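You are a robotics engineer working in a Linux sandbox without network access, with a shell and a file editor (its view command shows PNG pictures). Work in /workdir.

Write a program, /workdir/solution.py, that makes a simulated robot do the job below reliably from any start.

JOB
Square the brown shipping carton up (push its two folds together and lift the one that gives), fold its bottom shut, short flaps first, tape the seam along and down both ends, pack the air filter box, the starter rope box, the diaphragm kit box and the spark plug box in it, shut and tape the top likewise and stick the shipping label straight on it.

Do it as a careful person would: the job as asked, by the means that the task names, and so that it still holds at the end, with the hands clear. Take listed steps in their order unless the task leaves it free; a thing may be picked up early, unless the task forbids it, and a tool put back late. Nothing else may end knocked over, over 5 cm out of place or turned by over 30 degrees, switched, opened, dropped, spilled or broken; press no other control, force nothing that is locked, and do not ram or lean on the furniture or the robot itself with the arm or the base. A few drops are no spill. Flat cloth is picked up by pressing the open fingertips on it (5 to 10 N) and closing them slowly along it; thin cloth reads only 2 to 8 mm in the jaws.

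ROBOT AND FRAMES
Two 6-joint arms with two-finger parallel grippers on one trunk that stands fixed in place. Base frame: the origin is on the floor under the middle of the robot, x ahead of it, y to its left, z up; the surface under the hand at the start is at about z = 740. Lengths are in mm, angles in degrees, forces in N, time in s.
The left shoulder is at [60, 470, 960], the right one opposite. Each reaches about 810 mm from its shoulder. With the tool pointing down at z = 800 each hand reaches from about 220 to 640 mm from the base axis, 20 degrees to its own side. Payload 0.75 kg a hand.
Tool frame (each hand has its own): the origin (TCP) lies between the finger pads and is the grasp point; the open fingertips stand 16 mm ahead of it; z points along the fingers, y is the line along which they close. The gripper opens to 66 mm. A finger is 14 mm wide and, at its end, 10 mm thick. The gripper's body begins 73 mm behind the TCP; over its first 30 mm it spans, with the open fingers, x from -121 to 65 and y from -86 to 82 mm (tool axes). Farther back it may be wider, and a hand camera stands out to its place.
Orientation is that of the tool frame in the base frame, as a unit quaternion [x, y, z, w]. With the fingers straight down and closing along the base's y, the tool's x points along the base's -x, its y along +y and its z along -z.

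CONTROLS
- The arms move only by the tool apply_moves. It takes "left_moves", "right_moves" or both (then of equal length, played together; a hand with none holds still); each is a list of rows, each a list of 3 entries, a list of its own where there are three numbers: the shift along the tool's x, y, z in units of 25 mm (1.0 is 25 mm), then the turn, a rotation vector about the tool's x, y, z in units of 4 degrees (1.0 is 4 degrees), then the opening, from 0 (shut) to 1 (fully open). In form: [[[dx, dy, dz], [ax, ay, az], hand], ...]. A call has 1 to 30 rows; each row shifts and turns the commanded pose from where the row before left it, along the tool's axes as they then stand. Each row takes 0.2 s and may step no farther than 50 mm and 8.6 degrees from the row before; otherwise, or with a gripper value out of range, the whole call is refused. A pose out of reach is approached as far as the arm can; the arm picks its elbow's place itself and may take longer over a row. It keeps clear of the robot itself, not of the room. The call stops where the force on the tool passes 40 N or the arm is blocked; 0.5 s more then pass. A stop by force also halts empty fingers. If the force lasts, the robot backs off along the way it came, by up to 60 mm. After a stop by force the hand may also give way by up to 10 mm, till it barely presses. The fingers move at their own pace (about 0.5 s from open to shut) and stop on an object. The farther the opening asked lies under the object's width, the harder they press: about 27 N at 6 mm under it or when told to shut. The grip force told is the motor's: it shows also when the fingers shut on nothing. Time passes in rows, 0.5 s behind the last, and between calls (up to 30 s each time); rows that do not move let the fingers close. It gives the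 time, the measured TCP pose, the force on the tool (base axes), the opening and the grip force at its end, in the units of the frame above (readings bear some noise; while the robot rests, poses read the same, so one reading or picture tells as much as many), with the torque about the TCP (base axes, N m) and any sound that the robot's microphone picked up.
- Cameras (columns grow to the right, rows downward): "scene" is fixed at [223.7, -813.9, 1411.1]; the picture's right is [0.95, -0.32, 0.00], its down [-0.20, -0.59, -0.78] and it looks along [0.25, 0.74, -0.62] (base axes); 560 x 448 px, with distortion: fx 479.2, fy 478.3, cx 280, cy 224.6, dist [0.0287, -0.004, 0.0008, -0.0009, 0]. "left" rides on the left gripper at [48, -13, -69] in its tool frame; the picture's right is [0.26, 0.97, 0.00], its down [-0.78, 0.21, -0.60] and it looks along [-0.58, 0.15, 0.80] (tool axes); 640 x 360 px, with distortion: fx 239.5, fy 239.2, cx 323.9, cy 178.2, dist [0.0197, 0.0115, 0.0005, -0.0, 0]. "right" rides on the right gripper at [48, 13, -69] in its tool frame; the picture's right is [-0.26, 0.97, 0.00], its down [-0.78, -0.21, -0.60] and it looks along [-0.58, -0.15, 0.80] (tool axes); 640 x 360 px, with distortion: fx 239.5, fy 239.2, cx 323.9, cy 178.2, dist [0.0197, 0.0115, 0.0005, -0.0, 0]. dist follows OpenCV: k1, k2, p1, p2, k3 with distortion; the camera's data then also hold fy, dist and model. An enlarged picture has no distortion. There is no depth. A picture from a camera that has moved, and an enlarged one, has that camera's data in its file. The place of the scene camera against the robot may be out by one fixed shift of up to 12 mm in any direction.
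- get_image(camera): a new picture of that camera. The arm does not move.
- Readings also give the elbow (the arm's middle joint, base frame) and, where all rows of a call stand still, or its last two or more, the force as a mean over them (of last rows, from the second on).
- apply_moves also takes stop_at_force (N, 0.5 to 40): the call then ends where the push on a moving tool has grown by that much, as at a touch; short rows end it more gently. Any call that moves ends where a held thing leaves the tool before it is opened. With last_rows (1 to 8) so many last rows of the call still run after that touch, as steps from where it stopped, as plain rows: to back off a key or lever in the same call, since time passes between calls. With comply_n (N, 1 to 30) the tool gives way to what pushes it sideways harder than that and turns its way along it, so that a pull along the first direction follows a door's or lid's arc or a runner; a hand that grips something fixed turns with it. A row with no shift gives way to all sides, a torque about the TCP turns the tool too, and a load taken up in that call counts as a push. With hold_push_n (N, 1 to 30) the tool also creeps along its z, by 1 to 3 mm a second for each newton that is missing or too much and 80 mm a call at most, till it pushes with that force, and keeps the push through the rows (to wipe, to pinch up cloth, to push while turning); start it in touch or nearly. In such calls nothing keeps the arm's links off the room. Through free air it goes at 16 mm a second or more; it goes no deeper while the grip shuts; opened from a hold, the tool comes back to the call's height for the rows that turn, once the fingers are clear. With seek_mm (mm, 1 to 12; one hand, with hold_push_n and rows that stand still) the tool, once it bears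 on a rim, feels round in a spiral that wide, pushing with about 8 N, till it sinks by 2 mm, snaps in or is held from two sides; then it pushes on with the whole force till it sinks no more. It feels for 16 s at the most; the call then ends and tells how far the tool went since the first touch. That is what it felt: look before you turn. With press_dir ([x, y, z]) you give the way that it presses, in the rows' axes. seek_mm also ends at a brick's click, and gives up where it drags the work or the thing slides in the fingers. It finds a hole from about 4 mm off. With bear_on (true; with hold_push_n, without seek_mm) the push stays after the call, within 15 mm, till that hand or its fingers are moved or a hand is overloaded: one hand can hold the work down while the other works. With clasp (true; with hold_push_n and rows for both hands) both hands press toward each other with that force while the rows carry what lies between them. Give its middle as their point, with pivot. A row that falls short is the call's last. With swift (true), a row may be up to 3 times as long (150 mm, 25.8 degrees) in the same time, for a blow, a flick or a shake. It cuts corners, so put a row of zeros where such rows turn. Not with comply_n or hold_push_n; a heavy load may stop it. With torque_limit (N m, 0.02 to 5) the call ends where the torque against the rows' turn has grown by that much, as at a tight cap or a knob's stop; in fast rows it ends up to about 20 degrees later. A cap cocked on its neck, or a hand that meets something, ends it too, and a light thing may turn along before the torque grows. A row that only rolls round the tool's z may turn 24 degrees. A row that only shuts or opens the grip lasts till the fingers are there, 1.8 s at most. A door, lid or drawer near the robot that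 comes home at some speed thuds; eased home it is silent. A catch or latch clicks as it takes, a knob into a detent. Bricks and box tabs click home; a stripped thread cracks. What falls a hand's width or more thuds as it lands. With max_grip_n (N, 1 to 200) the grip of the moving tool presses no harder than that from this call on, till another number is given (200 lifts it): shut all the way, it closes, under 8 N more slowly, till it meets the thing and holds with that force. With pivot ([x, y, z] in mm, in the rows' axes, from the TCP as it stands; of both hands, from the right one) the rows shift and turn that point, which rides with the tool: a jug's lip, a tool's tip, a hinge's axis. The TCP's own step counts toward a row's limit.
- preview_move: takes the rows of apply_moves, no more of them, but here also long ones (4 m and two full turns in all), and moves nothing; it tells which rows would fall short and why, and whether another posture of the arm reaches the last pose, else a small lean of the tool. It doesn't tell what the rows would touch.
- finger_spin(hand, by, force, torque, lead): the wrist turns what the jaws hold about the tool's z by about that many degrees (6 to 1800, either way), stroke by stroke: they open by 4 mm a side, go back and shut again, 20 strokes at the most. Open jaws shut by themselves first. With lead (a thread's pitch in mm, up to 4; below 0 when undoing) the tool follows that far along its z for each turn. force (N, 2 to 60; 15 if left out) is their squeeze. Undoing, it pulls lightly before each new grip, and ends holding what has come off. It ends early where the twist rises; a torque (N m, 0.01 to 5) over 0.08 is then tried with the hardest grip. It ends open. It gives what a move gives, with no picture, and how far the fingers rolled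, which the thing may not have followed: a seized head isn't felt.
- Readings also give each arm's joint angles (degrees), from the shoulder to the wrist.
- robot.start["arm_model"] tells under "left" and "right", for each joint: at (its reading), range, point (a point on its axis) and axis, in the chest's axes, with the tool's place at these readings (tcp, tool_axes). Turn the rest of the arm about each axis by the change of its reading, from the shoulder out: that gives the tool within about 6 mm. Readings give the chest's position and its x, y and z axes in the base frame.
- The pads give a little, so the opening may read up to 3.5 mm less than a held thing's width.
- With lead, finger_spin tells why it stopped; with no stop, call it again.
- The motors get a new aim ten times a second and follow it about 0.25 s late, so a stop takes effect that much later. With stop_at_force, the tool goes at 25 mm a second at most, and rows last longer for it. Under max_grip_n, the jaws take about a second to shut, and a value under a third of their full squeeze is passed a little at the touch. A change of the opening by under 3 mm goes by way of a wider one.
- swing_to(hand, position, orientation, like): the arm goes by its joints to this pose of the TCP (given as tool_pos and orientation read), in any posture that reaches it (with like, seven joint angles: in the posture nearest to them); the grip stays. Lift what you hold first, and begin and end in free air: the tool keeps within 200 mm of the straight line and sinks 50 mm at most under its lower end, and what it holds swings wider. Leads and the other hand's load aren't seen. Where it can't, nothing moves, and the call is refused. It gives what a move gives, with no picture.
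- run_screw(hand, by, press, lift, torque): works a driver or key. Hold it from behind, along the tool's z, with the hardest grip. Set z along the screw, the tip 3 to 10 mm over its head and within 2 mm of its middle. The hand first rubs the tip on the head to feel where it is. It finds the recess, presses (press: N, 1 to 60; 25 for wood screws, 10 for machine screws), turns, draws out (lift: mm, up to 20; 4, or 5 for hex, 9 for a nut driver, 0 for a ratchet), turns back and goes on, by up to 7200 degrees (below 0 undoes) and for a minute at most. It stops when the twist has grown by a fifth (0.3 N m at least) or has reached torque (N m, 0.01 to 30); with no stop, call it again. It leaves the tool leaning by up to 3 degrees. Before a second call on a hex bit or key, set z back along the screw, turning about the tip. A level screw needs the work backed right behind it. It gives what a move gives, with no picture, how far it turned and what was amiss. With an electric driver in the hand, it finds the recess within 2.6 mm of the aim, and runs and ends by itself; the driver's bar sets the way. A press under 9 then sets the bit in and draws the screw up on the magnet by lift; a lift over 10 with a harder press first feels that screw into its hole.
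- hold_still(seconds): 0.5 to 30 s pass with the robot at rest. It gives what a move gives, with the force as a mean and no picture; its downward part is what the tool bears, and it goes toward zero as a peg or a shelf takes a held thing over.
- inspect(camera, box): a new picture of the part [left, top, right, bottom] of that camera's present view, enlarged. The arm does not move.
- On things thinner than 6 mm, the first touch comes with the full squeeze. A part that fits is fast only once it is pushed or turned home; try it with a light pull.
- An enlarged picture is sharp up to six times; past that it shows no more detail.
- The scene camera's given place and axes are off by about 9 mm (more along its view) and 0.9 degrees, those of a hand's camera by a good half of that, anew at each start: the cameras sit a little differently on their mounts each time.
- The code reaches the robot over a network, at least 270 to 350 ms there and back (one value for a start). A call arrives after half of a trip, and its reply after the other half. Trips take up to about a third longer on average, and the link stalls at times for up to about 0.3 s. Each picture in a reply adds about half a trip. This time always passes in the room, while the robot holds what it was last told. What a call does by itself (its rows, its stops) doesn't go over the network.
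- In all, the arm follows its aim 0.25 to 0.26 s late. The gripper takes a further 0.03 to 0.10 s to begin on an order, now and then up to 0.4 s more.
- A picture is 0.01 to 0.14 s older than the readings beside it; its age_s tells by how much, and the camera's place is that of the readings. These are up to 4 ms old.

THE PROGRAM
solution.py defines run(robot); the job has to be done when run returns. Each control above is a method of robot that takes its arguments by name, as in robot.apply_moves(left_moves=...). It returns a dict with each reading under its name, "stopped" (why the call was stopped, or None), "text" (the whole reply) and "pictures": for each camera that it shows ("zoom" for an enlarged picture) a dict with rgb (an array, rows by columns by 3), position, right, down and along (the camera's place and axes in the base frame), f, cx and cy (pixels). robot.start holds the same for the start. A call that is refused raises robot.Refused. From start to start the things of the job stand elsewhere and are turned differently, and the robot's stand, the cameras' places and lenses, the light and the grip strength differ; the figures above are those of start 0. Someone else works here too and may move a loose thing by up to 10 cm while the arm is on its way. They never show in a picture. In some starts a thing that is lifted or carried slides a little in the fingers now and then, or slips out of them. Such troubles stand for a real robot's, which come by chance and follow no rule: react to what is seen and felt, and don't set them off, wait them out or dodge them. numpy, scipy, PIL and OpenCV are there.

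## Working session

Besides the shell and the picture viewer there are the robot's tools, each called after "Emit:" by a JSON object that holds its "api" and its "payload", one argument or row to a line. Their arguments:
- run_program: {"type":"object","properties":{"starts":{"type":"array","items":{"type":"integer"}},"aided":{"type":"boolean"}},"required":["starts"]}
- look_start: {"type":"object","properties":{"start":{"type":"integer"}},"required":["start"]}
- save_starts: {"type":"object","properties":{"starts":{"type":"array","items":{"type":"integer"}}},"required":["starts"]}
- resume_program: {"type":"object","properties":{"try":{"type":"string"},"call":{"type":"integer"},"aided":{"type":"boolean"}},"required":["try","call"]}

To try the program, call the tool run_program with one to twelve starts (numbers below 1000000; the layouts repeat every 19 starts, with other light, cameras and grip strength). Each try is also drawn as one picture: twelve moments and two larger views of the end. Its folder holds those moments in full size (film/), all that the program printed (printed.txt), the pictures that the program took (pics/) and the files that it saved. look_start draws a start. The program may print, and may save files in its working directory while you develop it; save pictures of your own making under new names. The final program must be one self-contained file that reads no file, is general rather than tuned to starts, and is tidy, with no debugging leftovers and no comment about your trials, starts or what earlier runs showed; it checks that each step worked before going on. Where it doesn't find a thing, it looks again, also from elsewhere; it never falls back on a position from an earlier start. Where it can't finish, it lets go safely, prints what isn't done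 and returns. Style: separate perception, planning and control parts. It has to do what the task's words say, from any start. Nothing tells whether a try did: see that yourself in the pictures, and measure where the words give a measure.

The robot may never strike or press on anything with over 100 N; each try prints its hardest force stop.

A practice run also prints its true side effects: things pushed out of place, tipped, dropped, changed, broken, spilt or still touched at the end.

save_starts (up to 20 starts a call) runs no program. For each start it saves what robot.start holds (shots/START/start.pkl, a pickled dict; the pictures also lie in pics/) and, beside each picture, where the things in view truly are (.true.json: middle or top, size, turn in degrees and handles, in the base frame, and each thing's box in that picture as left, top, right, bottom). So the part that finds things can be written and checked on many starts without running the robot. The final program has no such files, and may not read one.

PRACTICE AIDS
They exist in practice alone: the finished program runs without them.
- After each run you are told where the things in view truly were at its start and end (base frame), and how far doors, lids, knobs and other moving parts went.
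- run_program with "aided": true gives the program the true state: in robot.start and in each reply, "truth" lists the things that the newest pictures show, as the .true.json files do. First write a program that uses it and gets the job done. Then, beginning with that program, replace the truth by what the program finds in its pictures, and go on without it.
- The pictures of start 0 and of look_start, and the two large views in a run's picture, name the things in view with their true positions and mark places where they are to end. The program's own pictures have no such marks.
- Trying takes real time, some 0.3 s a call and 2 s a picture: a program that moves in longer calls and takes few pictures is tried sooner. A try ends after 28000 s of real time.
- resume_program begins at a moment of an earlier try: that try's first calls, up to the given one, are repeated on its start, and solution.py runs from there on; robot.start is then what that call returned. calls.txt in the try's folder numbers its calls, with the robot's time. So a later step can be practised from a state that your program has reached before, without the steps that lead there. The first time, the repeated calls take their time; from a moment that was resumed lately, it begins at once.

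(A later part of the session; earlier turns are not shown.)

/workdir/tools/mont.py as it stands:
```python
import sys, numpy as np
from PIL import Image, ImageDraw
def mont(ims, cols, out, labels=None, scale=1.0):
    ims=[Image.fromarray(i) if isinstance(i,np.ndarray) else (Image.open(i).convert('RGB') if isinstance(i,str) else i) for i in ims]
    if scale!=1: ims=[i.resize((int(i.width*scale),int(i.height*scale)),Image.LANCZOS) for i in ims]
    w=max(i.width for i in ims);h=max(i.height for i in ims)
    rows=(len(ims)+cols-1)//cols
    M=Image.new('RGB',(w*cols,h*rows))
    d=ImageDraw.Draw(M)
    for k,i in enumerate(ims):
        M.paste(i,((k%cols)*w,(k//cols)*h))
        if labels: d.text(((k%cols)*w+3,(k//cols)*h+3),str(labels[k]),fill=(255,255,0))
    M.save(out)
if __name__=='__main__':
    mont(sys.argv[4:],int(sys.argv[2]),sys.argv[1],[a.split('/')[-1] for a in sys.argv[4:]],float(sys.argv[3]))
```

```bash
cd /workdir; python3 -c "
import importlib
for m in ['numpy','scipy','cv2','PIL','matplotlib','mujoco','numba','sklearn','torch','skimage']:
    try: print(m, importlib.import_module(m).__version__)
    except Exception as e: print(m,'no')
"; which gcc cc g++
cat > dev/kin.py <<'E'
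import numpy as np
from scipy.spatial.transform import Rotation as Rot
np.set_printoptions(precision=2,suppress=True,linewidth=170)
def rv(v): return Rot.from_rotvec(np.radians(v)).as_matrix()
def rvec(R): return np.degrees(Rot.from_matrix(R).as_rotvec())
def cs(a): a=np.radians(a); return np.cos(a),np.sin(a)
def Rx(a): c,s=cs(a); return np.array([[1,0,0],[0,c,-s],[0,s,c]])
def Ry(a): c,s=cs(a); return np.array([[c,0,s],[0,1,0],[-s,0,c]])
def Rz(a): c,s=cs(a); return np.array([[c,-s,0],[s,c,0],[0,0,1]])
def unit(v):
    v=np.asarray(v,float); return v/np.linalg.norm(v)
def frame(z,y=None,x=None):
    z=unit(z)
    if y is not None:
        x=unit(np.cross(y,z)); y=np.cross(z,x)
    else:
        y=unit(np.cross(z,x)); x=np.cross(y,z)
    return np.column_stack([x,y,z])
def A(*v): return np.array(v,float)
DOWN=np.diag([-1.,1,-1])
RNG=np.array([[-175,175],[-104,70],[2,178],[-175,175],[-105,126],[-175,175]],float)
SG={'left':-1,'right':1}
def shoulder(h): return A(60,-470*SG[h],960)
def fk(h,q,full=False):
    s=SG[h]; R=Rz(s*q[0])@Ry(q[1]); e=shoulder(h)+R@A(59.5,0,300)
    R=R@Ry(q[2]); w=e+R@A(0,0,300); R=R@Rz(s*q[3])@Ry(q[4])@Rz(s*q[5])
    p=w+R@A(0,0,199.7)
    return (p,R,e,w) if full else (p,R)
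def ik_all(h,p,R):
    s=SG[h]; w=p-R[:,2]*199.7-shoulder(h)
    q1=np.degrees(np.arctan2(w[1],w[0])); r=np.hypot(w[0],w[1]); L1=np.hypot(59.5,300); o=np.degrees(np.arctan2(59.5,300))
    d=np.hypot(r,w[2]); c=(d*d-L1*L1-9e4)/(600*L1)
    if abs(c)>1: return []
    g=np.arccos(c); q3=np.degrees(g)+o
    q2=np.degrees(np.arctan2(r,w[2])-np.arctan2(300*np.sin(g),L1+300*np.cos(g)))-o
    M=(Rz(q1)@Ry(q2+q3)).T@R; out=[]
    for k in (1,-1):
        q5=k*np.degrees(np.arccos(np.clip(M[2,2],-1,1)))
        q4=np.degrees(np.arctan2(k*M[1,2],k*M[0,2])); q6=np.degrees(np.arctan2(k*M[2,1],-k*M[2,0]))
        out.append(A(s*q1,q2,q3,s*q4,q5,s*q6))
    return out
def margin(q): return np.minimum(q-RNG[:,0],RNG[:,1]-q).min()
def ik(h,p,R,near=None):
    S=[q for q in ik_all(h,p,R) if margin(q)>=0]
    if not S: return None
    if near is None: near=A(0,0,90,0,90,0)
    return min(S,key=lambda q:np.abs(q-near)[3:].sum())
E
cat > dev/rob.py <<'E'
import numpy as np, pickle, os
from kin import *
from PIL import Image
def quat(R): return Rot.from_matrix(R).as_quat()
class Rob:
    def __init__(s,robot,state=None):
        s.r=robot; s.last={}; s.read(robot.start)
        s.cmd={h:(s.pos(h),s.rot(h)) for h in SG}; s.grip={h:min(1,s.last[h+'_width']/66) for h in SG}
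        s.truth={}
    def read(s,r):
        if 'left_tool_pos' in r: s.last=r
        return r
    def pos(s,h): return np.array(s.last[h+'_tool_pos'])
    def rot(s,h): return Rot.from_quat(s.last[h+'_orientation']).as_matrix()
    def q(s,h): return np.array(s.last[h+'_joint angles'])[[0,1,3,4,5,6]]
    def force(s,h): return np.array(s.last.get(h+'_mean force',s.last[h+'_contact_force']))
    def show(s,tag='',hs=SG):
        for h in hs:
            print(f"{tag} t={s.last['t']} {h[0]} p{s.pos(h)} dp{s.pos(h)-s.cmd[h][0]} dr{rvec(s.rot(h)@s.cmd[h][1].T)} F{s.force(h)} M{np.array(s.last[h+'_moment'])} w{s.last[h+'_width']} g{s.last[h+'_finger_force']} q{s.q(h).round(0)}", s.last['stopped'] or '')
    def play(s,paths,**kw):
        """paths: hand -> list of (p,R,grip)"""
        n=len(next(iter(paths.values())))
        for a in range(0,n,30):
            args={}
            for h,P in paths.items():
                p,R=s.cmd[h]; rows=[]
                for p1,R1,g in P[a:a+30]:
                    rows.append([(R.T@(p1-p)/25).tolist(),(rvec(R.T@R1)/4).tolist(),float(g)]); p,R=p1,R1
                args[h+'_moves']=rows; s.cmd[h]=(p,R); s.grip[h]=g
            r=s.read(s.r.apply_moves(**args,**kw))
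            if r['stopped']:
                print('STOP',r['stopped'])
                for h in paths: s.cmd[h]=(s.pos(h),s.rot(h))
                break
        return r
    def move(s,step=30,turn=6,n=1,wait=0,**kw):
        T={}
        for h in SG:
            if h in kw:
                t=list(kw.pop(h))+[None,None]; p0,R0=s.cmd[h]
                p=p0 if t[0] is None else np.array(t[0],float); R=R0 if t[1] is None else t[1]; g=s.grip[h] if t[2] is None else t[2]
                T[h]=(p0,R0,p,R,g); n=max(n,int(np.ceil(np.linalg.norm(p-p0)/step)),int(np.ceil(np.linalg.norm(rvec(R0.T@R))/turn)))
        paths={h:[(p0+(p-p0)*min(1,k/n),R0@rv(rvec(R0.T@R)*min(1,k/n)),g) for k in range(1,n+1+wait)] for h,(p0,R0,p,R,g) in T.items()}
        return s.play(paths,**kw)
    def swing(s,h,p,R,near=None):
        q=ik(h,np.array(p,float),R,near); kw={}
        if q is not None: kw['like']=[q[0],q[1],0,*q[2:]]
        r=s.read(s.r.swing_to(hand=h,position=[float(v) for v in p],orientation=quat(R).tolist(),**kw)); s.cmd[h]=(np.array(p,float),R)
        if r['stopped']: print('STOP',r['stopped'])
        return r
    def hold(s,t=0.5): return s.read(s.r.hold_still(seconds=t))
    def pic(s,cam,box=None):
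        r=s.r.get_image(camera=cam) if box is None else s.r.inspect(camera=cam,box=[int(v) for v in box])
        s.read(r); s.truth={t['name'].replace('brown shipping ',''):t for t in r.get('truth',[])}
        return next(iter(r['pictures'].values()))
def project(c,P):
    d=np.atleast_2d(P)-c['position']; z=d@c['along']; x=d@c['right']/z; y=d@c['down']/z
    if 'dist' in c:
        k=c['dist']; r2=x*x+y*y; f=1+k[0]*r2+k[1]*r2*r2
        x,y=x*f+2*k[2]*x*y+k[3]*(r2+2*x*x),y*f+k[2]*(r2+2*y*y)+2*k[3]*x*y
    return np.c_[c['cx']+c['f']*x,c['cy']+c.get('fy',c['f'])*y]
E
cat > solution.py <<'E'
import sys,time; sys.path.insert(0,'/workdir/dev')
from rob import *
def run(robot):
    R=Rob(robot); R.show('start')
    for i in range(3):
        R.move(left=(None,),right=(None,),n=2); R.show('zero')
    t=time.time()
    R.move(left=([450,300,900],DOWN),right=([450,-350,1000],DOWN)); R.show('a'); print(time.time()-t)
    for i in range(3):
        R.move(left=(None,),right=(None,),n=2); R.show('zero')
    for d in [1,1,1,1,2,2,-1,-1,-1,-1,-2,-2]:
        R.move(left=(R.cmd['left'][0]+[d,0,0],),right=(R.cmd['right'][0]+[0,0,d],)); R.show(f'd{d}')
    R.move(left=([650,100,900],DOWN),right=([400,-350,960],DOWN@Rz(0))); R.show('b')
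    t=time.time();R.hold(5);print('hold5',time.time()-t); R.show('b')
    R.move(left=([350,400,1000],DOWN))
    # look at the gun
    def aim(h,tgt,dist,dirn,rightv):
        cR=np.column_stack([unit(np.cross(np.cross(unit(dirn),rightv),unit(dirn))),unit(np.cross(dirn,rightv)),unit(dirn)])
        sg=-1 if h=='right' else 1
        tR=np.column_stack([[sg*.26,.97,0],[-.78,sg*.21,-.6],[-.58,sg*.15,.8]]); u,_,vt=np.linalg.svd(tR); tR=u@vt
        Rt=cR@tR.T
        return np.array(tgt)-unit(dirn)*dist-Rt@A(48,-13*sg,-69),Rt
    for tgt,dist,dirn in [([449,-346,770],330,[0.3,0,-1]),([540,-330,770],220,[0.5,0.1,-1]),([400,-360,770],220,[0.4,0,-1])]:
        p,Rt=aim('right',tgt,dist,dirn,[0,1,0]); print(p,ik('right',p,Rt))
        R.move(right=(p,Rt)); R.show('look',['right'])
        R.pic('right'); R.pic('right',[200,20,460,200]); print(R.truth.get('red tape gun'))
    R.move(right=([450,-600,1050],DOWN))
    c=R.pic('scene'); uv=project(c,[449,-346,770])[0]; R.pic('scene',[uv[0]-70,uv[1]-56,uv[0]+70,uv[1]+56])
    R.move(left=([450,100,900],DOWN))
    for yaw in (0,45,90,135,180):
        R.move(left=([450,100,900],DOWN@Rz(yaw))); R.show('yaw',['left'])
        uv=project(c,[450,100,980])[0]; R.pic('scene',[uv[0]-90,uv[1]-72,uv[0]+90,uv[1]+72])
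E
```

```text
numpy 2.3.5
scipy 1.16.1
cv2 4.12.0
PIL 12.3.0
matplotlib no
mujoco 3.10.0
numba no
sklearn no
torch no
skimage nowhich: no gcc in (/usr/local/sbin:/usr/local/bin:/usr/sbin:/usr/bin:/sbin:/bin)
which: no cc in (/usr/local/sbin:/usr/local/bin:/usr/sbin:/usr/bin:/sbin:/bin)
which: no g++ in (/usr/local/sbin:/usr/local/bin:/usr/sbin:/usr/bin:/sbin:/bin)
```

Emit:
{"api": "run_program", "payload": {
  "starts": [14],
  "aided": true
}}

```text
start 14: the program ran to its end; ended at 62 s after 45 calls; force stops 0; side effects: none; picture: runs/004_start14/film.png
truly, at the start (base frame, mm): brown shipping carton middle [405.0, 55.0, 742.0], turned -90.0 degrees; air filter box middle [289.0, 320.0, 757.0], turned -90.0 degrees; brown shipping carton inside top [360.0, 55.0, 818.0], turned -90.0 degrees; starter rope box middle [523.0, 217.0, 755.0], turned -177.0 degrees; diaphragm kit box middle [615.0, 103.0, 751.0], turned -94.0 degrees; spark plug box middle [427.0, 308.0, 753.0], turned 22.0 degrees; shipping label middle [605.0, -170.0, 815.0], turned -90.0 degrees; brown shipping carton back bottom flap middle [316.0, -95.0, 751.0], turned to 0.0 degrees (shut 90.0, open 0.0); brown shipping carton back wall middle [405.0, -95.0, 751.0], turned to 178.0 degrees (shut 90.0, open 0.0); brown shipping carton back top flap middle [494.0, -95.0, 751.0], turned to 0.0 degrees (shut 90.0, open 0.0); brown shipping carton front bottom flap middle [316.0, 55.0, 742.0], turned to 0.0 degrees (shut 90.0, open 0.0); brown shipping carton left bottom flap middle [320.0, 90.0, 748.0], turned to 0.0 degrees (shut 90.0, open 0.0); brown shipping carton left wall middle [405.0, 90.0, 748.0], turned to 2.0 degrees (shut 90.0, open 0.0); brown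 shipping carton front top flap middle [494.0, 55.0, 742.0], turned to 0.0 degrees (shut 90.0, open 0.0); brown shipping carton left top flap middle [490.0, 90.0, 748.0], turned to 0.0 degrees (shut 90.0, open 0.0); red tape gun middle [449.0, -346.0, 769.0], turned 10.0 degrees
truly, at the end (base frame, mm): brown shipping carton middle [405.0, 55.0, 742.0], turned -90.0 degrees; air filter box middle [289.0, 320.0, 757.0], turned -90.0 degrees; brown shipping carton inside top [360.0, 55.0, 818.0], turned -90.0 degrees; starter rope box middle [523.0, 217.0, 755.0], turned -177.0 degrees; diaphragm kit box middle [615.0, 103.0, 751.0], turned -94.0 degrees; spark plug box middle [427.0, 308.0, 753.0], turned 22.0 degrees; shipping label middle [605.0, -170.0, 815.0], turned -90.0 degrees; brown shipping carton left wall middle [405.0, 90.0, 748.0], turned to 2.0 degrees (shut 90.0, open 0.0); brown shipping carton left bottom flap middle [320.0, 90.0, 748.0], turned to 0.0 degrees (shut 90.0, open 0.0); brown shipping carton front bottom flap middle [316.0, 55.0, 742.0], turned to 0.0 degrees (shut 90.0, open 0.0); brown shipping carton left top flap middle [490.0, 90.0, 748.0], turned to 0.0 degrees (shut 90.0, open 0.0); brown shipping carton front top flap middle [494.0, 55.0, 742.0], turned to 0.0 degrees (shut 90.0, open 0.0); brown shipping carton back wall middle [405.0, -95.0, 751.0], turned to 178.0 degrees (shut 90.0, open 0.0); brown shipping carton back bottom flap middle [316.0, -95.0, 751.0], turned to 0.0 degrees (shut 90.0, open 0.0); brown shipping carton back top flap middle [494.0, -95.0, 751.0], turned to 0.0 degrees (shut 90.0, open 0.0); brown shipping carton right top flap middle [490.0, -130.0, 744.0], turned to -0.0 degrees (shut 90.0, open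 0.0)
truly, parts that move: brown shipping carton back bottom flap turns from 90 (shut) to 0 (open) degrees: 0 at the start, 0 to 0 on the way, 0 at the end; brown shipping carton back wall turns from 90 (shut) to 0 (open) degrees: 178 at the start, 178 to 178 on the way, 178 at the end; brown shipping carton back top flap turns from 90 (shut) to 0 (open) degrees: 0 at the start, 0 to 0 on the way, 0 at the end; brown shipping carton front bottom flap turns from 90 (shut) to 0 (open) degrees: 0 at the start, 0 to 0 on the way, 0 at the end; brown shipping carton left bottom flap turns from 90 (shut) to 0 (open) degrees: 0 at the start, 0 to 0 on the way, 0 at the end; brown shipping carton left wall turns from 90 (shut) to 0 (open) degrees: 2 at the start, 2 to 2 on the way, 2 at the end; brown shipping carton front top flap turns from 90 (shut) to 0 (open) degrees: 0 at the start, 0 to 0 on the way, 0 at the end; brown shipping carton left top flap turns from 90 (shut) to 0 (open) degrees: 0 at the start, 0 to 0 on the way, 0 at the end
  967.9] dp[16.3 -0.4  7.9] dr[ 0.34  0.69 -0.23] F[ 6.4  1.9 -0.2] M[-0.09  0.12 -0.01] w65.9 g0.1 q[ 18.   6. 100.   1.  74.  18.] 
hold5 4.809448003768921
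b t=30.1 l p[572.6 180.8 900.9] dp[-77.4  80.8   0.9] dr[ 0.11  0.11 -0.23] F[-3.17  1.94  0.42] M[-0.1  -0.09 -0.02] w66.0 g0.0 q[ 30.  64.  15.   0. 102.  29.] 
b t=30.1 r p[ 415.6 -350.3  967.7] dp[15.6 -0.3  7.7] dr[ 0.46  0.69 -0.11] F[5.32 1.5  0.31] M[-0.09  0.09  0.01] w65.9 g0.0 q[ 18.   6. 101.   1.  74.  18.] 
[ 377.28 -346.35 1004.23] [17.84  9.85 90.43  5.96 98.84  2.81]
look t=35.8 r p[ 390.2 -346.6 1015.4] dp[12.92 -0.25 11.17] dr[ 0.63  0.04 -0.13] F[-5.1 -1.2 -2.2] M[-0.04 -0.07  0.04] w65.9 g0.2 q[ 17.  12.  86.   6. 102.   2.] 
{'name': 'red tape gun', 'centre': [449.0, -346.0, 769.0], 'size': [307.0, 125.0, 58.0], 'yaw': 10.0, 'tilt': 0, 'foot_top_z': [740.0, 798.0], 'handles': [[360.0, -379.0, 769.0]]}
[ 478.66 -342.38  889.58] [14.07 27.31 84.94  6.5  76.82 -5.55]
look t=38.7 r p[ 489.2 -341.2  901.9] dp[10.54  1.18 12.32] dr[ 0.5   0.46 -0.2 ] F[-5.8 -0.9  0.2] M[-0.05  0.14  0.04] w65.9 g0.0 q[14. 29. 80.  7. 81. -6.] 
{'name': 'red tape gun', 'centre': [449.0, -346.0, 769.0], 'size': [307.0, 125.0, 58.0], 'yaw': 10.0, 'tilt': 0, 'foot_top_z': [740.0, 798.0], 'handles': [[360.0, -379.0, 769.0]]}
[ 348.59 -360.35  894.79] [ 17.95   8.58 113.65   4.64  72.08   1.01]
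look t=41.4 r p[ 364.2 -358.   904. ] dp[15.61  2.35  9.21] dr[0.79 0.48 0.02] F[ 5.   0.9 -0.6] M[-0.01  0.1  -0.04] w65.9 g0.2 q[ 17.  10. 109.   5.  75.   0.] 
{'name': 'red tape gun', 'centre': [449.0, -346.0, 769.0], 'size': [307.0, 125.0, 58.0], 'yaw': 10.0, 'tilt': 0, 'foot_top_z': [740.0, 798.0], 'handles': [[360.0, -379.0, 769.0]]}
yaw t=50.4 l p[369.7 181.7 900.4] dp[-80.3  81.7   0.4] dr[ 0.23 -0.11 -0.11] F[-3.95  3.62 -0.67] M[-0.15 -0.1   0.  ] w66.0 g0.0 q[43. 18. 96. -0. 65. 43.] 
yaw t=53.3 l p[370.  181.8 901.5] dp[-80.   81.8   1.5] dr[0.26 0.02 0.44] F[-2.5  1.8  0.6] M[0.04 0.11 0.01] w66.0 g0.1 q[43. 18. 96. -0. 66. -2.] 
yaw t=56.2 l p[370.1 181.6 901.5] dp[-79.9  81.6   1.5] dr[ 0.32 -0.    0.4 ] F[-1.   0.9  0.6] M[0.08 0.09 0.02] w66.0 g0.2 q[ 43.  18.  96.  -0.  66. -46.] 
yaw t=59.0 l p[370.2 181.4 901.5] dp[-79.8  81.4   1.5] dr[ 0.26 -0.02  0.39] F[-1.3  1.6  0.2] M[0.02 0.08 0.04] w66.0 g0.1 q[ 43.  18.  96.  -0.  66. -92.] 
yaw t=61.9 l p[370.5 181.2 901.5] dp[-79.5  81.2   1.5] dr[0.34 0.   0.11] F[-1.   0.7  0.3] M[ 0.06  0.07 -0.04] w66.0 g0.1 q[  43.   18.   96.   -0.   66. -137.]
```

```bash
cd /workdir; cut -c1-200 runs/004_start14/printed.txt | head -60; ls runs/004_start14/pics; python3 tools/mont.py v/a.png 2 1 runs/004_start14/pics/00[1-6]*.png;  python3 tools/mont.py v/b.png 3 1 runs/004_start14/pics/00[8-9]*.png runs/004_start14/pics/01*.png
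```

```text
start t=0.0 l p[ 434.1  332.1 1023.5] dp[0. 0. 0.] dr[0. 0. 0.] F[-0.2 -0.1 -0.1] M[ 0.01  0.   -0.01] w66.0 g0.0 q[20.  8. 86.  0. 86. 20.] 
start t=0.0 r p[340.8 -88.6 992.7] dp[0. 0. 0.] dr[0. 0. 0.] F[ 0.5 -0.6 -0.2] M[-0.03  0.03  0.01] w65.9 g0.0 q[54. 24. 69.  0. 88. 53.] 
zero t=1.1 l p[ 434.7  332.7 1023.8] dp[0.6 0.6 0.3] dr[ 0.11  0.   -0.12] F[-1.17  0.56 -0.55] M[-0.06 -0.03  0.01] w66.0 g0.1 q[20.  8. 86. -0. 86. 20.] 
zero t=1.1 r p[340.8 -88.6 992.7] dp[0. 0. 0.] dr[0. 0. 0.] F[-1.   -2.03 -1.04] M[ 0.09 -0.03 -0.02] w65.9 g0.0 q[54. 24. 69.  0. 88. 53.] 
zero t=2.3 l p[ 434.3  332.  1023.7] dp[ 0.2 -0.1  0.2] dr[0. 0. 0.] F[-0.34  0.26 -0.21] M[ 0.03 -0.05 -0.02] w66.0 g0.1 q[20.  8. 86.  0. 86. 20.] 
zero t=2.3 r p[340.8 -88.6 992.8] dp[0.  0.  0.1] dr[0. 0. 0.] F[-1.01 -1.86 -0.85] M[ 0.11 -0.03 -0.01] w65.9 g0.1 q[54. 24. 69.  0. 88. 53.] 
zero t=3.5 l p[ 434.2  332.1 1023.7] dp[0.1 0.  0.2] dr[0.   0.11 0.  ] F[ 0.42 -0.33  0.04] M[ 0.06 -0.04  0.01] w66.0 g0.1 q[20.  8. 86.  0. 86. 20.] 
zero t=3.5 r p[340.8 -88.5 992.8] dp[0.  0.1 0.1] dr[0. 0. 0.] F[-0.97 -1.41 -0.89] M[ 0.08 -0.03  0.01] w65.9 g0.0 q[54. 24. 69.  0. 88. 53.] 
a t=6.3 l p[452.3 299.7 906. ] dp[ 2.3 -0.3  6. ] dr[-0.23 -0.46 -0.11] F[ 1.1 -0.2  3.3] M[ 0.04  0.13 -0.01] w66.0 g0.1 q[23. 18. 95.  0. 66. 23.] 
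a t=6.3 r p[ 448.7 -350.3  993.8] dp[-1.3 -0.3 -6.2] dr[ 0.11  1.03 -0.34] F[ 2.2  0.4 -1.1] M[-0.05 -0.07  0.  ] w65.9 g0.2 q[17. 11. 89.  0. 81. 17.] 
2.3103957176208496
zero t=7.5 l p[452.2 299.7 905.6] dp[ 2.2 -0.3  5.6] dr[-0.23 -0.46 -0.11] F[ 0.87 -0.04  2.19] M[0.04 0.16 0.  ] w66.0 g0.1 q[24. 18. 95.  0. 66. 23.] 
zero t=7.5 r p[ 448.7 -350.2  994.1] dp[-1.3 -0.2 -5.9] dr[ 0.23  1.03 -0.23] F[ 1.38  0.45 -1.29] M[ 0.01 -0.13 -0.01] w65.9 g0.0 q[17. 11. 89.  0. 81. 17.] 
zero t=8.7 l p[452.1 299.8 905.3] dp[ 2.1 -0.2  5.3] dr[-0.23 -0.46 -0.11] F[0.45 0.1  2.23] M[0.05 0.12 0.01] w66.0 g0.1 q[24. 18. 95.  0. 66. 23.] 
zero t=8.7 r p[ 448.7 -350.1  994.2] dp[-1.3 -0.1 -5.8] dr[ 0.23  0.92 -0.23] F[ 1.35  0.44 -0.9 ] M[-0.05 -0.01  0.01] w65.9 g0.1 q[17. 11. 89.  0. 81. 17.] 
zero t=9.9 l p[451.9 299.8 905. ] dp[ 1.9 -0.2  5. ] dr[-0.23 -0.46 -0.11] F[0.01 0.21 1.55] M[0.02 0.08 0.02] w66.0 g0.0 q[24. 18. 95.  0. 66. 23.] 
zero t=9.9 r p[ 448.7 -349.9  994.3] dp[-1.3  0.1 -5.7] dr[ 0.23  0.92 -0.23] F[ 1.3   0.39 -0.8 ] M[-0.05 -0.02 -0.01] w65.9 g0.1 q[17. 11. 89.  0. 81. 17.] 
d1 t=10.8 l p[451.8 299.8 904.6] dp[ 0.8 -0.2  4.6] dr[-0.11 -0.34 -0.11] F[-1.   0.6  0.4] M[ 0.03  0.03 -0.01] w66.0 g0.0 q[24. 18. 95.  0. 66. 23.] 
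d1 t=10.8 r p[ 448.4 -350.   994.5] dp[-1.6  0.  -6.5] dr[ 0.23  1.03 -0.23] F[ 0.1  0.4 -1.3] M[ 0.01 -0.12 -0.02] w65.9 g0.1 q[17. 11. 89.  0. 81. 17.] 
d1 t=11.9 l p[451.8 299.8 903.6] dp[-0.2 -0.2  3.6] dr[-0.11 -0.23 -0.11] F[-2.3  2.1  1. ] M[-0.03  0.07  0.01] w66.0 g0.1 q[24. 19. 95.  0. 66. 23.] 
d1 t=11.9 r p[ 447.8 -350.2  994.7] dp[-2.2 -0.2 -7.3] dr[ 0.11  1.15 -0.23] F[-0.7 -0.7 -2.6] M[-0.02 -0.14  0.01] w65.9 g0.1 q[17. 11. 89.  0. 82. 17.] 
d1 t=12.9 l p[451.7 300.  901.6] dp[-1.3  0.   1.6] dr[ 0.    0.11 -0.11] F[-4.7  2.8 -0.2] M[-0.04 -0.02  0.01] w66.0 g0.1 q[24. 19. 95.  0. 66. 23.] 
d1 t=12.9 r p[ 447.8 -350.3  995.6] dp[-2.2 -0.3 -7.4] dr[ 0.11  1.26 -0.23] F[-1.   0.1 -1.9] M[ 0.02 -0.11  0.02] w65.9 g0.0 q[17. 11. 89.  0. 82. 17.] 
d1 t=13.9 l p[451.9 299.9 901.6] dp[-2.1 -0.1  1.6] dr[ 0.    0.   -0.11] F[-4.1  2.   0.2] M[-0.05 -0.05  0.02] w66.0 g0.1 q[24. 19. 95.  0. 66. 23.] 
d1 t=13.9 r p[ 447.7 -350.5  996.5] dp[-2.3 -0.5 -7.5] dr[ 0.11  1.26 -0.23] F[-1.9 -0.4 -3.7] M[-0.01 -0.13 -0.01] w65.9 g0.1 q[17. 11. 89.  0. 82. 17.] 
d2 t=14.9 l p[454.5 298.9 901.8] dp[-1.5 -1.1  1.8] dr[ 0.   -0.11 -0.11] F[-5.   1.7 -0.1] M[-0.08 -0.13 -0.01] w66.0 g0.0 q[24. 19. 95.  0. 66. 23.] 
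d2 t=14.9 r p[ 447.9 -350.4  998.3] dp[-2.1 -0.4 -7.7] dr[ 0.11  1.26 -0.23] F[-1.4 -0.6 -3.2] M[ 0.   -0.13 -0.02] w65.9 g0.1 q[17. 10. 88.  0. 82. 17.] 
d2 t=15.9 l p[456.1 299.1 901.5] dp[-1.9 -0.9  1.5] dr[ 0.    0.   -0.11] F[-5.1  3.7 -0.3] M[-0.08 -0.16  0.02] w66.0 g0.1 q[23. 20. 94.  0. 66. 23.] 
d2 t=15.9 r p[ 448.3 -350.  1000.3] dp[-1.7  0.  -7.7] dr[ 0.11  1.26 -0.23] F[-1.1 -0.2 -2.3] M[ 0.   -0.11  0.02] w65.9 g0.1 q[17. 10. 88.  0. 83. 17.] 
d-1 t=16.9 l p[456.3 299.1 901.6] dp[-0.7 -0.9  1.6] dr[ 0.    0.   -0.11] F[-2.8  0.2  0. ] M[-0.03 -0.02  0.04] w66.0 g0.1 q[23. 20. 94.  0. 66. 23.] 
d-1 t=16.9 r p[ 448.5 -349.9 1000.6] dp[-1.5  0.1 -6.4] dr[ 0.23  1.15 -0.23] F[-0.6 -0.2 -1.5] M[-0.04  0.03 -0.01] w65.9 g0.0 q[17. 10. 88.  0. 83. 17.] 
d-1 t=17.9 l p[456.3 299.1 901.6] dp[ 0.3 -0.9  1.6] dr[ 0.    0.   -0.11] F[ 1.2 -1.1  0. ] M[-0.04  0.02  0.03] w66.0 g0.0 q[23. 20. 94.  0. 66. 23.] 
d-1 t=17.9 r p[ 448.7 -350.  1000.8] dp[-1.3  0.  -5.2] dr[ 0.23  1.15 -0.23] F[ 1.5  0.2 -0.6] M[-0.05  0.07 -0.02] w65.9 g0.1 q[17. 10. 88.  0. 83. 17.] 
d-1 t=18.9 l p[456.2 299.2 901.5] dp[ 1.2 -0.8  1.5] dr[ 0.    0.   -0.11] F[ 0.6 -1.1  0.8] M[-0.02  0.04 -0.05] w66.0 g0.0 q[23. 20. 94.  0. 66. 23.] 
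d-1 t=18.9 r p[ 449.2 -349.8 1000.9] dp[-0.8  0.2 -4.1] dr[ 0.23  0.92 -0.23] F[1.8 1.6 0. ] M[-0.06  0.08  0.  ] w65.9 g0.0 q[17. 10. 88.  0. 82. 17.] 
d-1 t=19.9 l p[456.1 299.2 901.3] dp[ 2.1 -0.8  1.3] dr[ 0.    0.   -0.11] F[ 2.4 -1.9  0.8] M[0.07 0.1  0.  ] w66.0 g0.0 q[23. 20. 94.  0. 66. 23.] 
d-1 t=19.9 r p[ 449.5 -349.9 1000.9] dp[-0.5  0.1 -3.1] dr[ 0.34  0.8  -0.23] F[1.3 0.9 0.7] M[-0.04  0.13  0.02] w65.9 g0.0 q[17. 10. 88.  0. 82. 17.] 
d-2 t=20.9 l p[453.6 300.5 898.5] dp[ 1.6  0.5 -1.5] dr[ 0.23  0.34 -0.11] F[ 4.3 -2.1  0.7] M[ 0.03  0.1  -0.02] w66.0 g0.0 q[23. 20. 95.  0. 66. 23.] 
d-2 t=20.9 r p[ 450.4 -349.5 1000.7] dp[ 0.4  0.5 -1.3] dr[ 0.46  0.46 -0.23] F[3.4 1.1 1.6] M[-0.06  0.06 -0.01] w65.9 g0.1 q[17. 10. 88.  0. 82. 17.] 
d-2 t=21.9 l p[451.4 301.2 896.1] dp[ 1.4  1.2 -3.9] dr[ 0.34  0.69 -0.11] F[ 5.9 -2.6 -0.3] M[ 0.04  0.14 -0.02] w66.0 g0.0 q[23. 20. 95.  0. 66. 23.] 
d-2 t=21.9 r p[ 450.1 -349.7  998.4] dp[ 0.1  0.3 -1.6] dr[ 0.46  0.46 -0.23] F[4.2 1.8 1.8] M[-0.03  0.11  0.02] w65.9 g0.1 q[17. 10. 88.  0. 82. 17.] 
b t=24.3 l p[572.5 181.  900.7] dp[-77.5  81.    0.7] dr[ 0.11  0.11 -0.23] F[-4.7  2.7  0.4] M[-0.11 -0.12  0.02] w66.0 g0.0 q[ 29.  63.  15.   0. 102.  29.] 
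b t=24.3 r p[ 416.3 -350.4  967.9] dp[16.3 -0.4  7.9] dr[ 0.34  0.69 -0.23] F[ 6.4  1.9 -0.2] M[-0.09  0.12 -0.01] w65.9 g0.1 q[ 18.   6. 100.   1.  74.  18.] 
hold5 4.809448003768921
b t=30.1 l p[572.6 180.8 900.9] dp[-77.4  80.8   0.9] dr[ 0.11  0.11 -0.23] F[-3.17  1.94  0.42] M[-0.1  -0.09 -0.02] w66.0 g0.0 q[ 30.  64.  15.   0. 102.  29.] 
b t=30.1 r p[ 415.6 -350.3  967.7] dp[15.6 -0.3  7.7] dr[ 0.46  0.69 -0.11] F[5.32 1.5  0.31] M[-0.09  0.09  0.01] w65.9 g0.0 q[ 18.   6. 101.   1.  74.  18.] 
[ 377.28 -346.35 1004.23] [17.84  9.85 90.43  5.96 98.84  2.81]
look t=35.8 r p[ 390.2 -346.6 1015.4] dp[12.92 -0.25 11.17] dr[ 0.63  0.04 -0.13] F[-5.1 -1.2 -2.2] M[-0.04 -0.07  0.04] w65.9 g0.2 q[ 17.  12.  86.   6. 102.   2.] 
{'name': 'red tape gun', 'centre': [449.0, -346.0, 769.0], 'size': [307.0, 125.0, 58.0], 'yaw': 10.0, 'tilt': 0, 'foot_top_z': [740.0, 798.0], 'handles': [[360.0, -379.0, 769.0]]}
[ 478.66 -342.38  889.58] [14.07 27.31 84.94  6.5  76.82 -5.55]
look t=38.7 r p[ 489.2 -341.2  901.9] dp[10.54  1.18 12.32] dr[ 0.5   0.46 -0.2 ] F[-5.8 -0.9  0.2] M[-0.05  0.14  0.04] w65.9 g0.0 q[14. 29. 80.  7. 81. -6.] 
{'name': 'red tape gun', 'centre': [449.0, -346.0, 769.0], 'size': [307.0, 125.0, 58.0], 'yaw': 10.0, 'tilt': 0, 'foot_top_z': [740.0, 798.0], 'handles': [[360.0, -379.0, 769.0]]}
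[ 348.59 -360.35  894.79] [ 17.95   8.58 113.65   4.64  72.08   1.01]
look t=41.4 r p[ 364.2 -358.   904. ] dp[15.61  2.35  9.21] dr[0.79 0.48 0.02] F[ 5.   0.9 -0.6] M[-0.01  0.1  -0.04] w65.9 g0.2 q[ 17.  10. 109.   5.  75.   0.] 
{'name': 'red tape gun', 'centre': [449.0, -346.0, 769.0], 'size': [307.0, 125.0, 58.0], 'yaw': 10.0, 'tilt': 0, 'foot_top_z': [740.0, 798.0], 'handles': [[360.0, -379.0, 769.0]]}
yaw t=50.4 l p[369.7 181.7 900.4] dp[-80.3  81.7   0.4] dr[ 0.23 -0.11 -0.11] F[-3.95  3.62 -0.67] M[-0.15 -0.1   0.  ] w66.0 g0.0 q[43. 18. 96. -0. 65. 43.] 
yaw t=53.3 l p[370.  181.8 901.5] dp[-80.   81.8   1.5] dr[0.26 0.02 0.44] F[-2.5  1.8  0.6] M[0.04 0.11 0.01] w66.0 g0.1 q[43. 18. 96. -0. 66. -2.] 
yaw t=56.2 l p[370.1 181.6 901.5] dp[-79.9  81.6   1.5] dr[ 0.32 -0.    0.4 ] F[-1.   0.9  0.6] M[0.08 0.09 0.02] w66.0 g0.2 q[ 43.  18.  96.  -0.  66. -46.] 
yaw t=59.0 l p[370.2 181.4 901.5] dp[-79.8  81.4   1.5] dr[ 0.26 -0.02  0.39] F[-1.3  1.6  0.2] M[0.02 0.08 0.04] w66.0 g0.1 q[ 43.  18.  96.  -0.  66. -92.] 
yaw t=61.9 l p[370.5 181.2 901.5] dp[-79.5  81.2   1.5] dr[0.34 0.   0.11] F[-1.   0.7  0.3] M[ 0.06  0.07 -0.04] w66.0 g0.1 q[  43.   18.   96.   -0.   66. -137.] 
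000_left.json
000_left.png
000_right.json
000_right.png
000_scene.json
000_scene.png
030_right.json
030_right.png
031_zoom.json
031_zoom.png
033_right.json
033_right.png
034_zoom.json
034_zoom.png
037_right.json
037_right.png
038_zoom.json
038_zoom.png
040_scene.json
040_scene.png
041_zoom.json
041_zoom.png
044_zoom.json
044_zoom.png
047_zoom.json
047_zoom.png
050_zoom.json
050_zoom.png
052_zoom.json
052_zoom.png
055_zoom.json
055_zoom.png
Traceback (most recent call last):
  File "/workdir/tools/mont.py", line 15, in <module>
    mont(sys.argv[4:],int(sys.argv[2]),sys.argv[1],[a.split('/')[-1] for a in sys.argv[4:]],float(sys.argv[3]))
    ~~~~^^^^^^^^^^^^^^^^^^^^^^^^^^^^^^^^^^^^^^^^^^^^^^^^^^^^^^^^^^^^^^^^^^^^^^^^^^^^^^^^^^^^^^^^^^^^^^^^^^^^^^^
  File "/workdir/tools/mont.py", line 4, in mont
    ims=[Image.fromarray(i) if isinstance(i,np.ndarray) else (Image.open(i).convert('RGB') if isinstance(i,str) else i) for i in ims]
                                                              ~~~~~~~~~~^^^
    fp = builtins.open(filename, "rb")
FileNotFoundError: [Errno 2] No such file or directory: 'runs/004_start14/pics/00[1-6]*.png'
Traceback (most recent call last):
  File "/workdir/tools/mont.py", line 15, in <module>
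    mont(sys.argv[4:],int(sys.argv[2]),sys.argv[1],[a.split('/')[-1] for a in sys.argv[4:]],float(sys.argv[3]))
    ~~~~^^^^^^^^^^^^^^^^^^^^^^^^^^^^^^^^^^^^^^^^^^^^^^^^^^^^^^^^^^^^^^^^^^^^^^^^^^^^^^^^^^^^^^^^^^^^^^^^^^^^^^^
  File "/workdir/tools/mont.py", line 4, in mont
    ims=[Image.fromarray(i) if isinstance(i,np.ndarray) else (Image.open(i).convert('RGB') if isinstance(i,str) else i) for i in ims]
                                                              ~~~~~~~~~~^^^
FileNotFoundError: [Errno 2] No such file or directory: 'runs/004_start14/pics/00[8-9]*.png'
```

View /workdir/v/a.png

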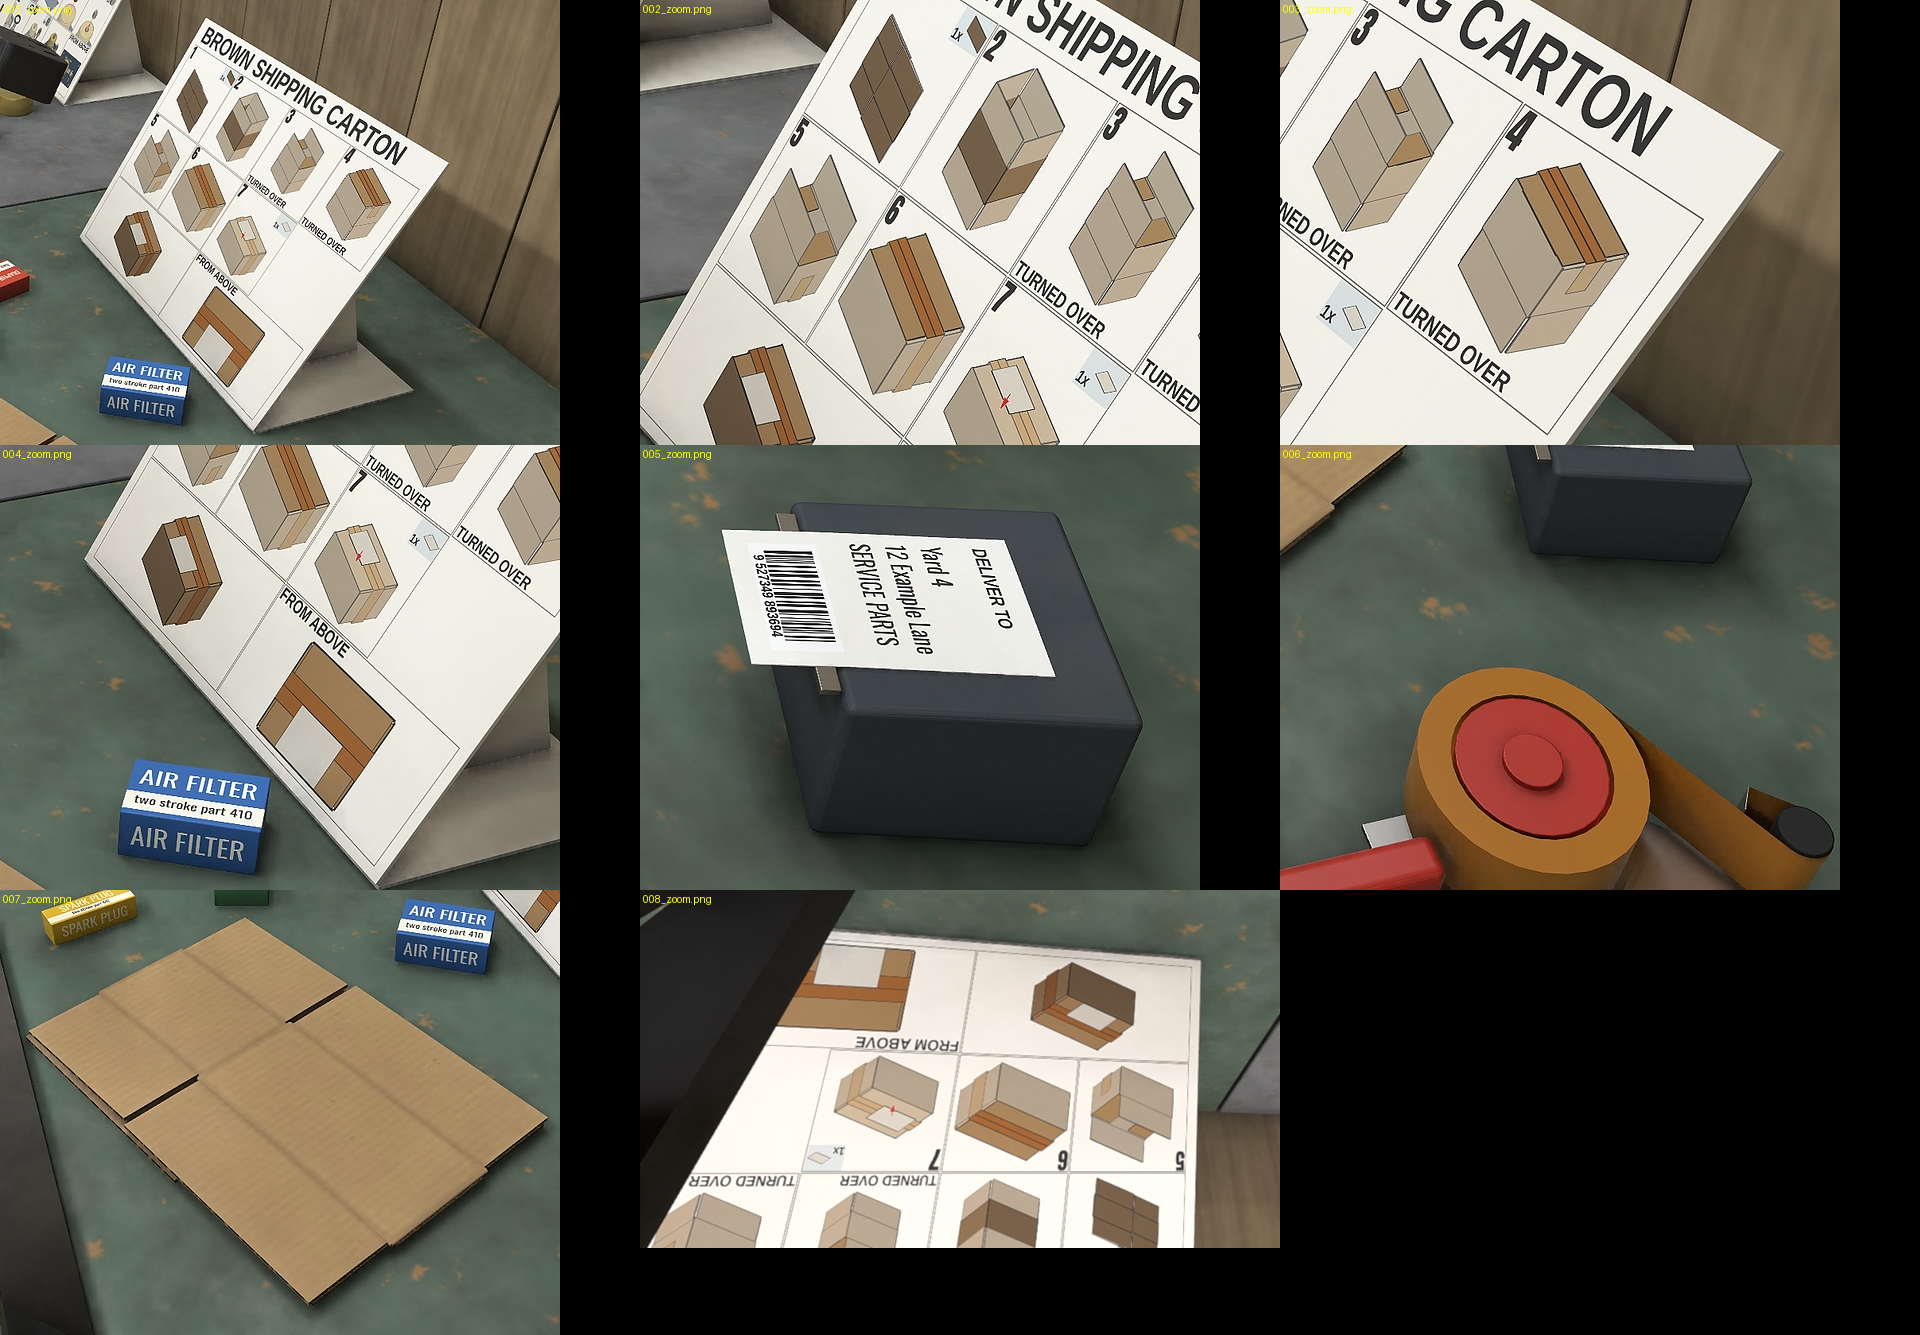

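View /workdir/v/b.png

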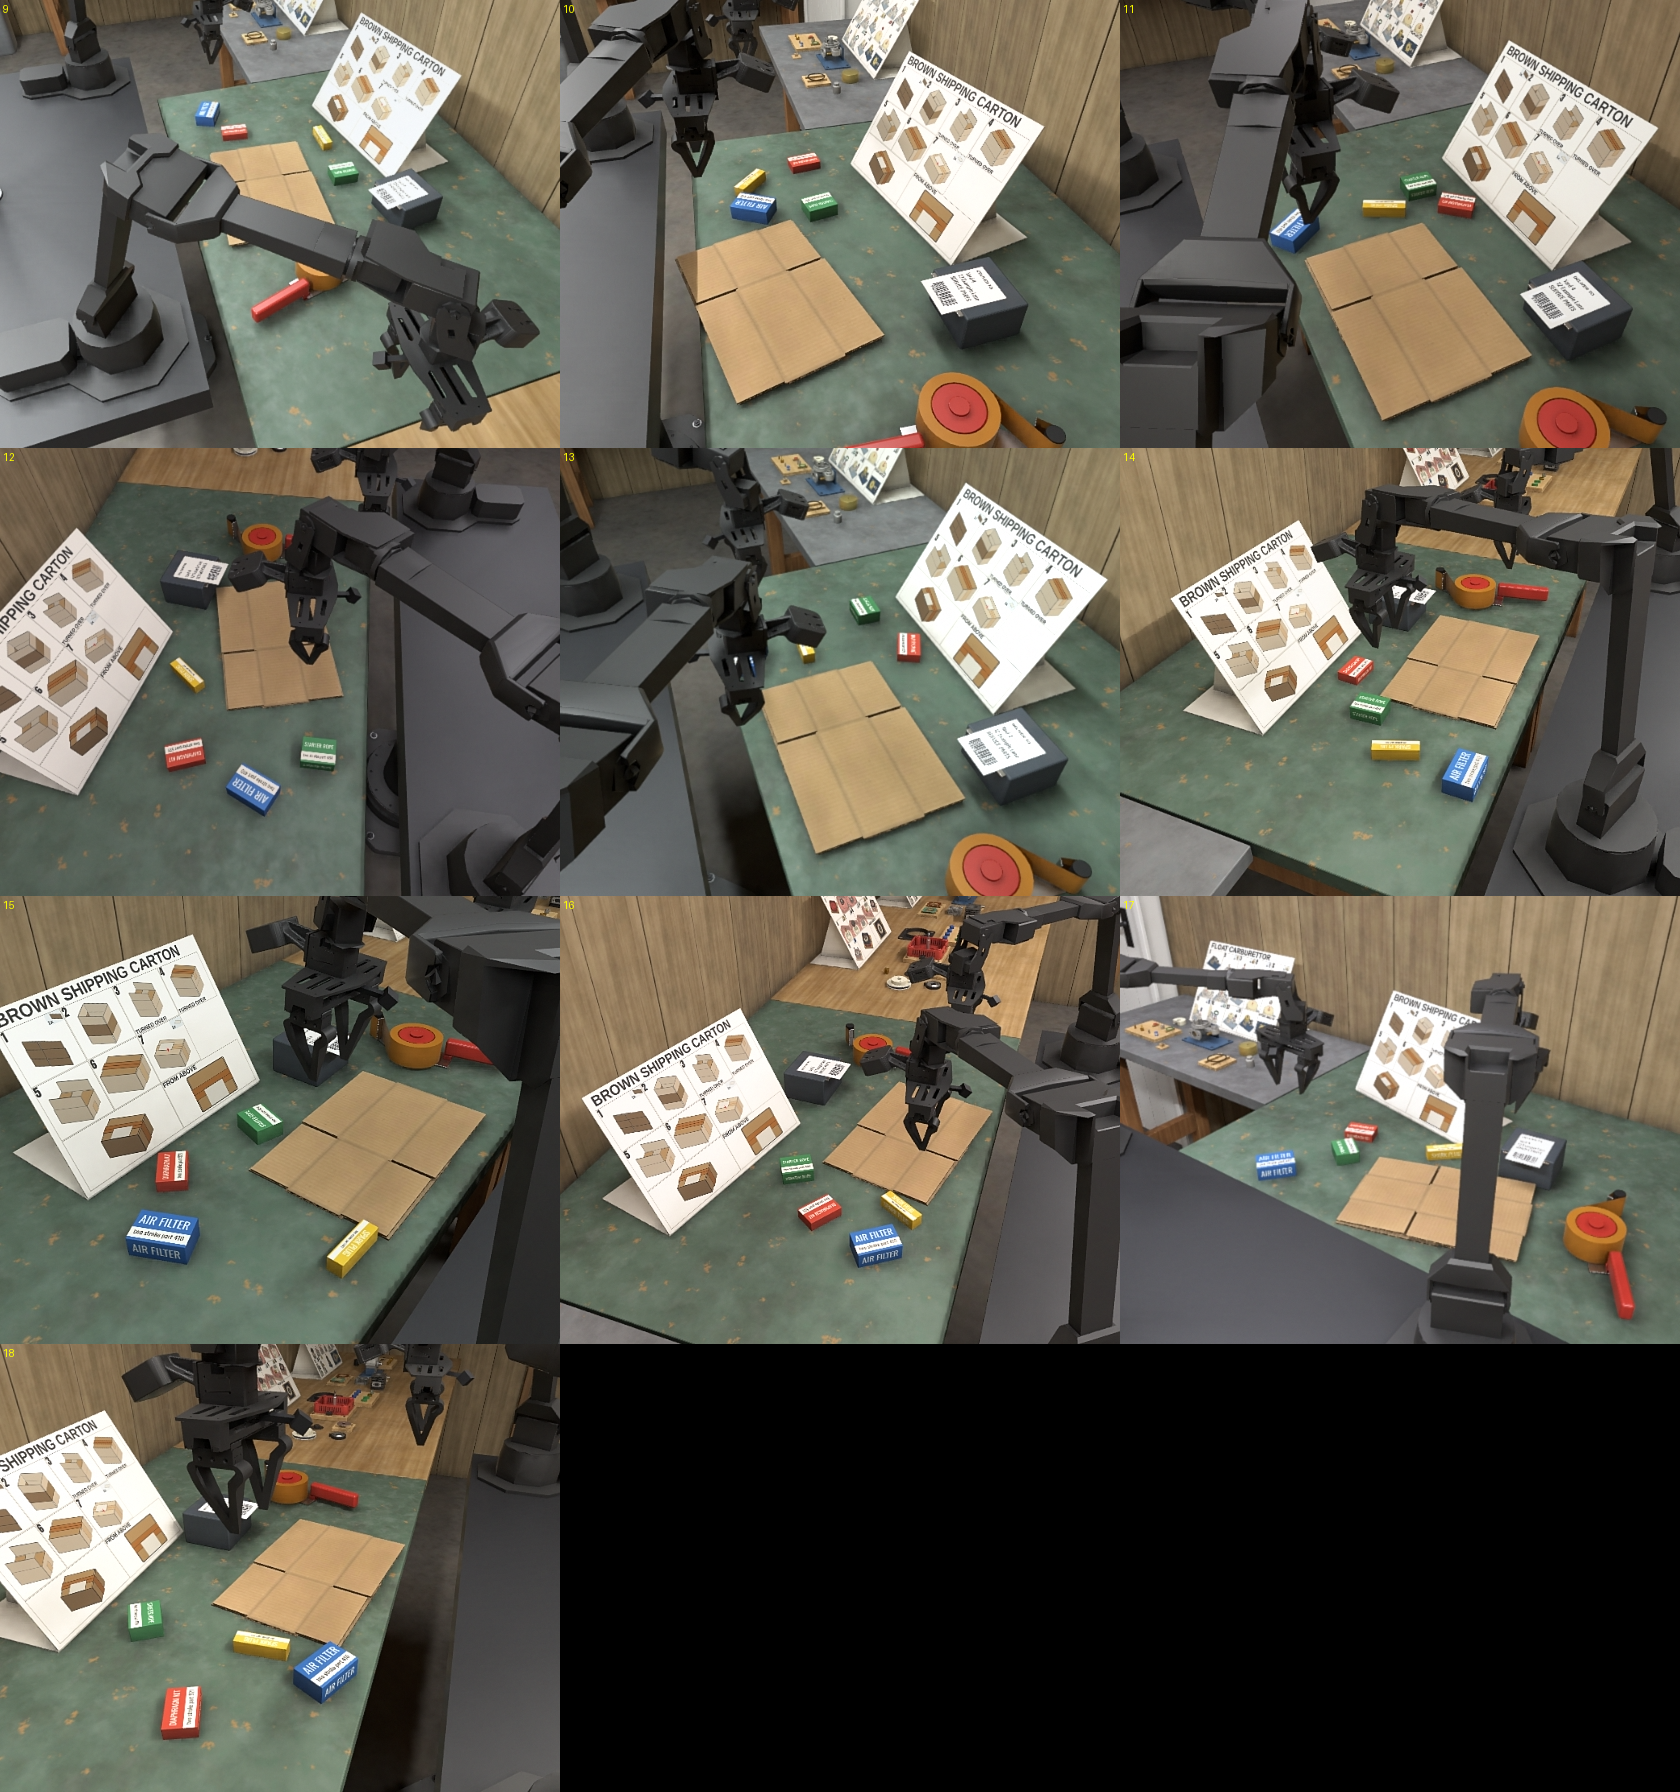

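```bash
cd /workdir; python3 tools/mont.py v/a.png 2 1 runs/004_start14/pics/03*.png;  python3 tools/mont.py v/b.png 3 1 runs/004_start14/pics/04[1-9]*.png runs/004_start14/pics/05*.png
```

```text
(no output)
```

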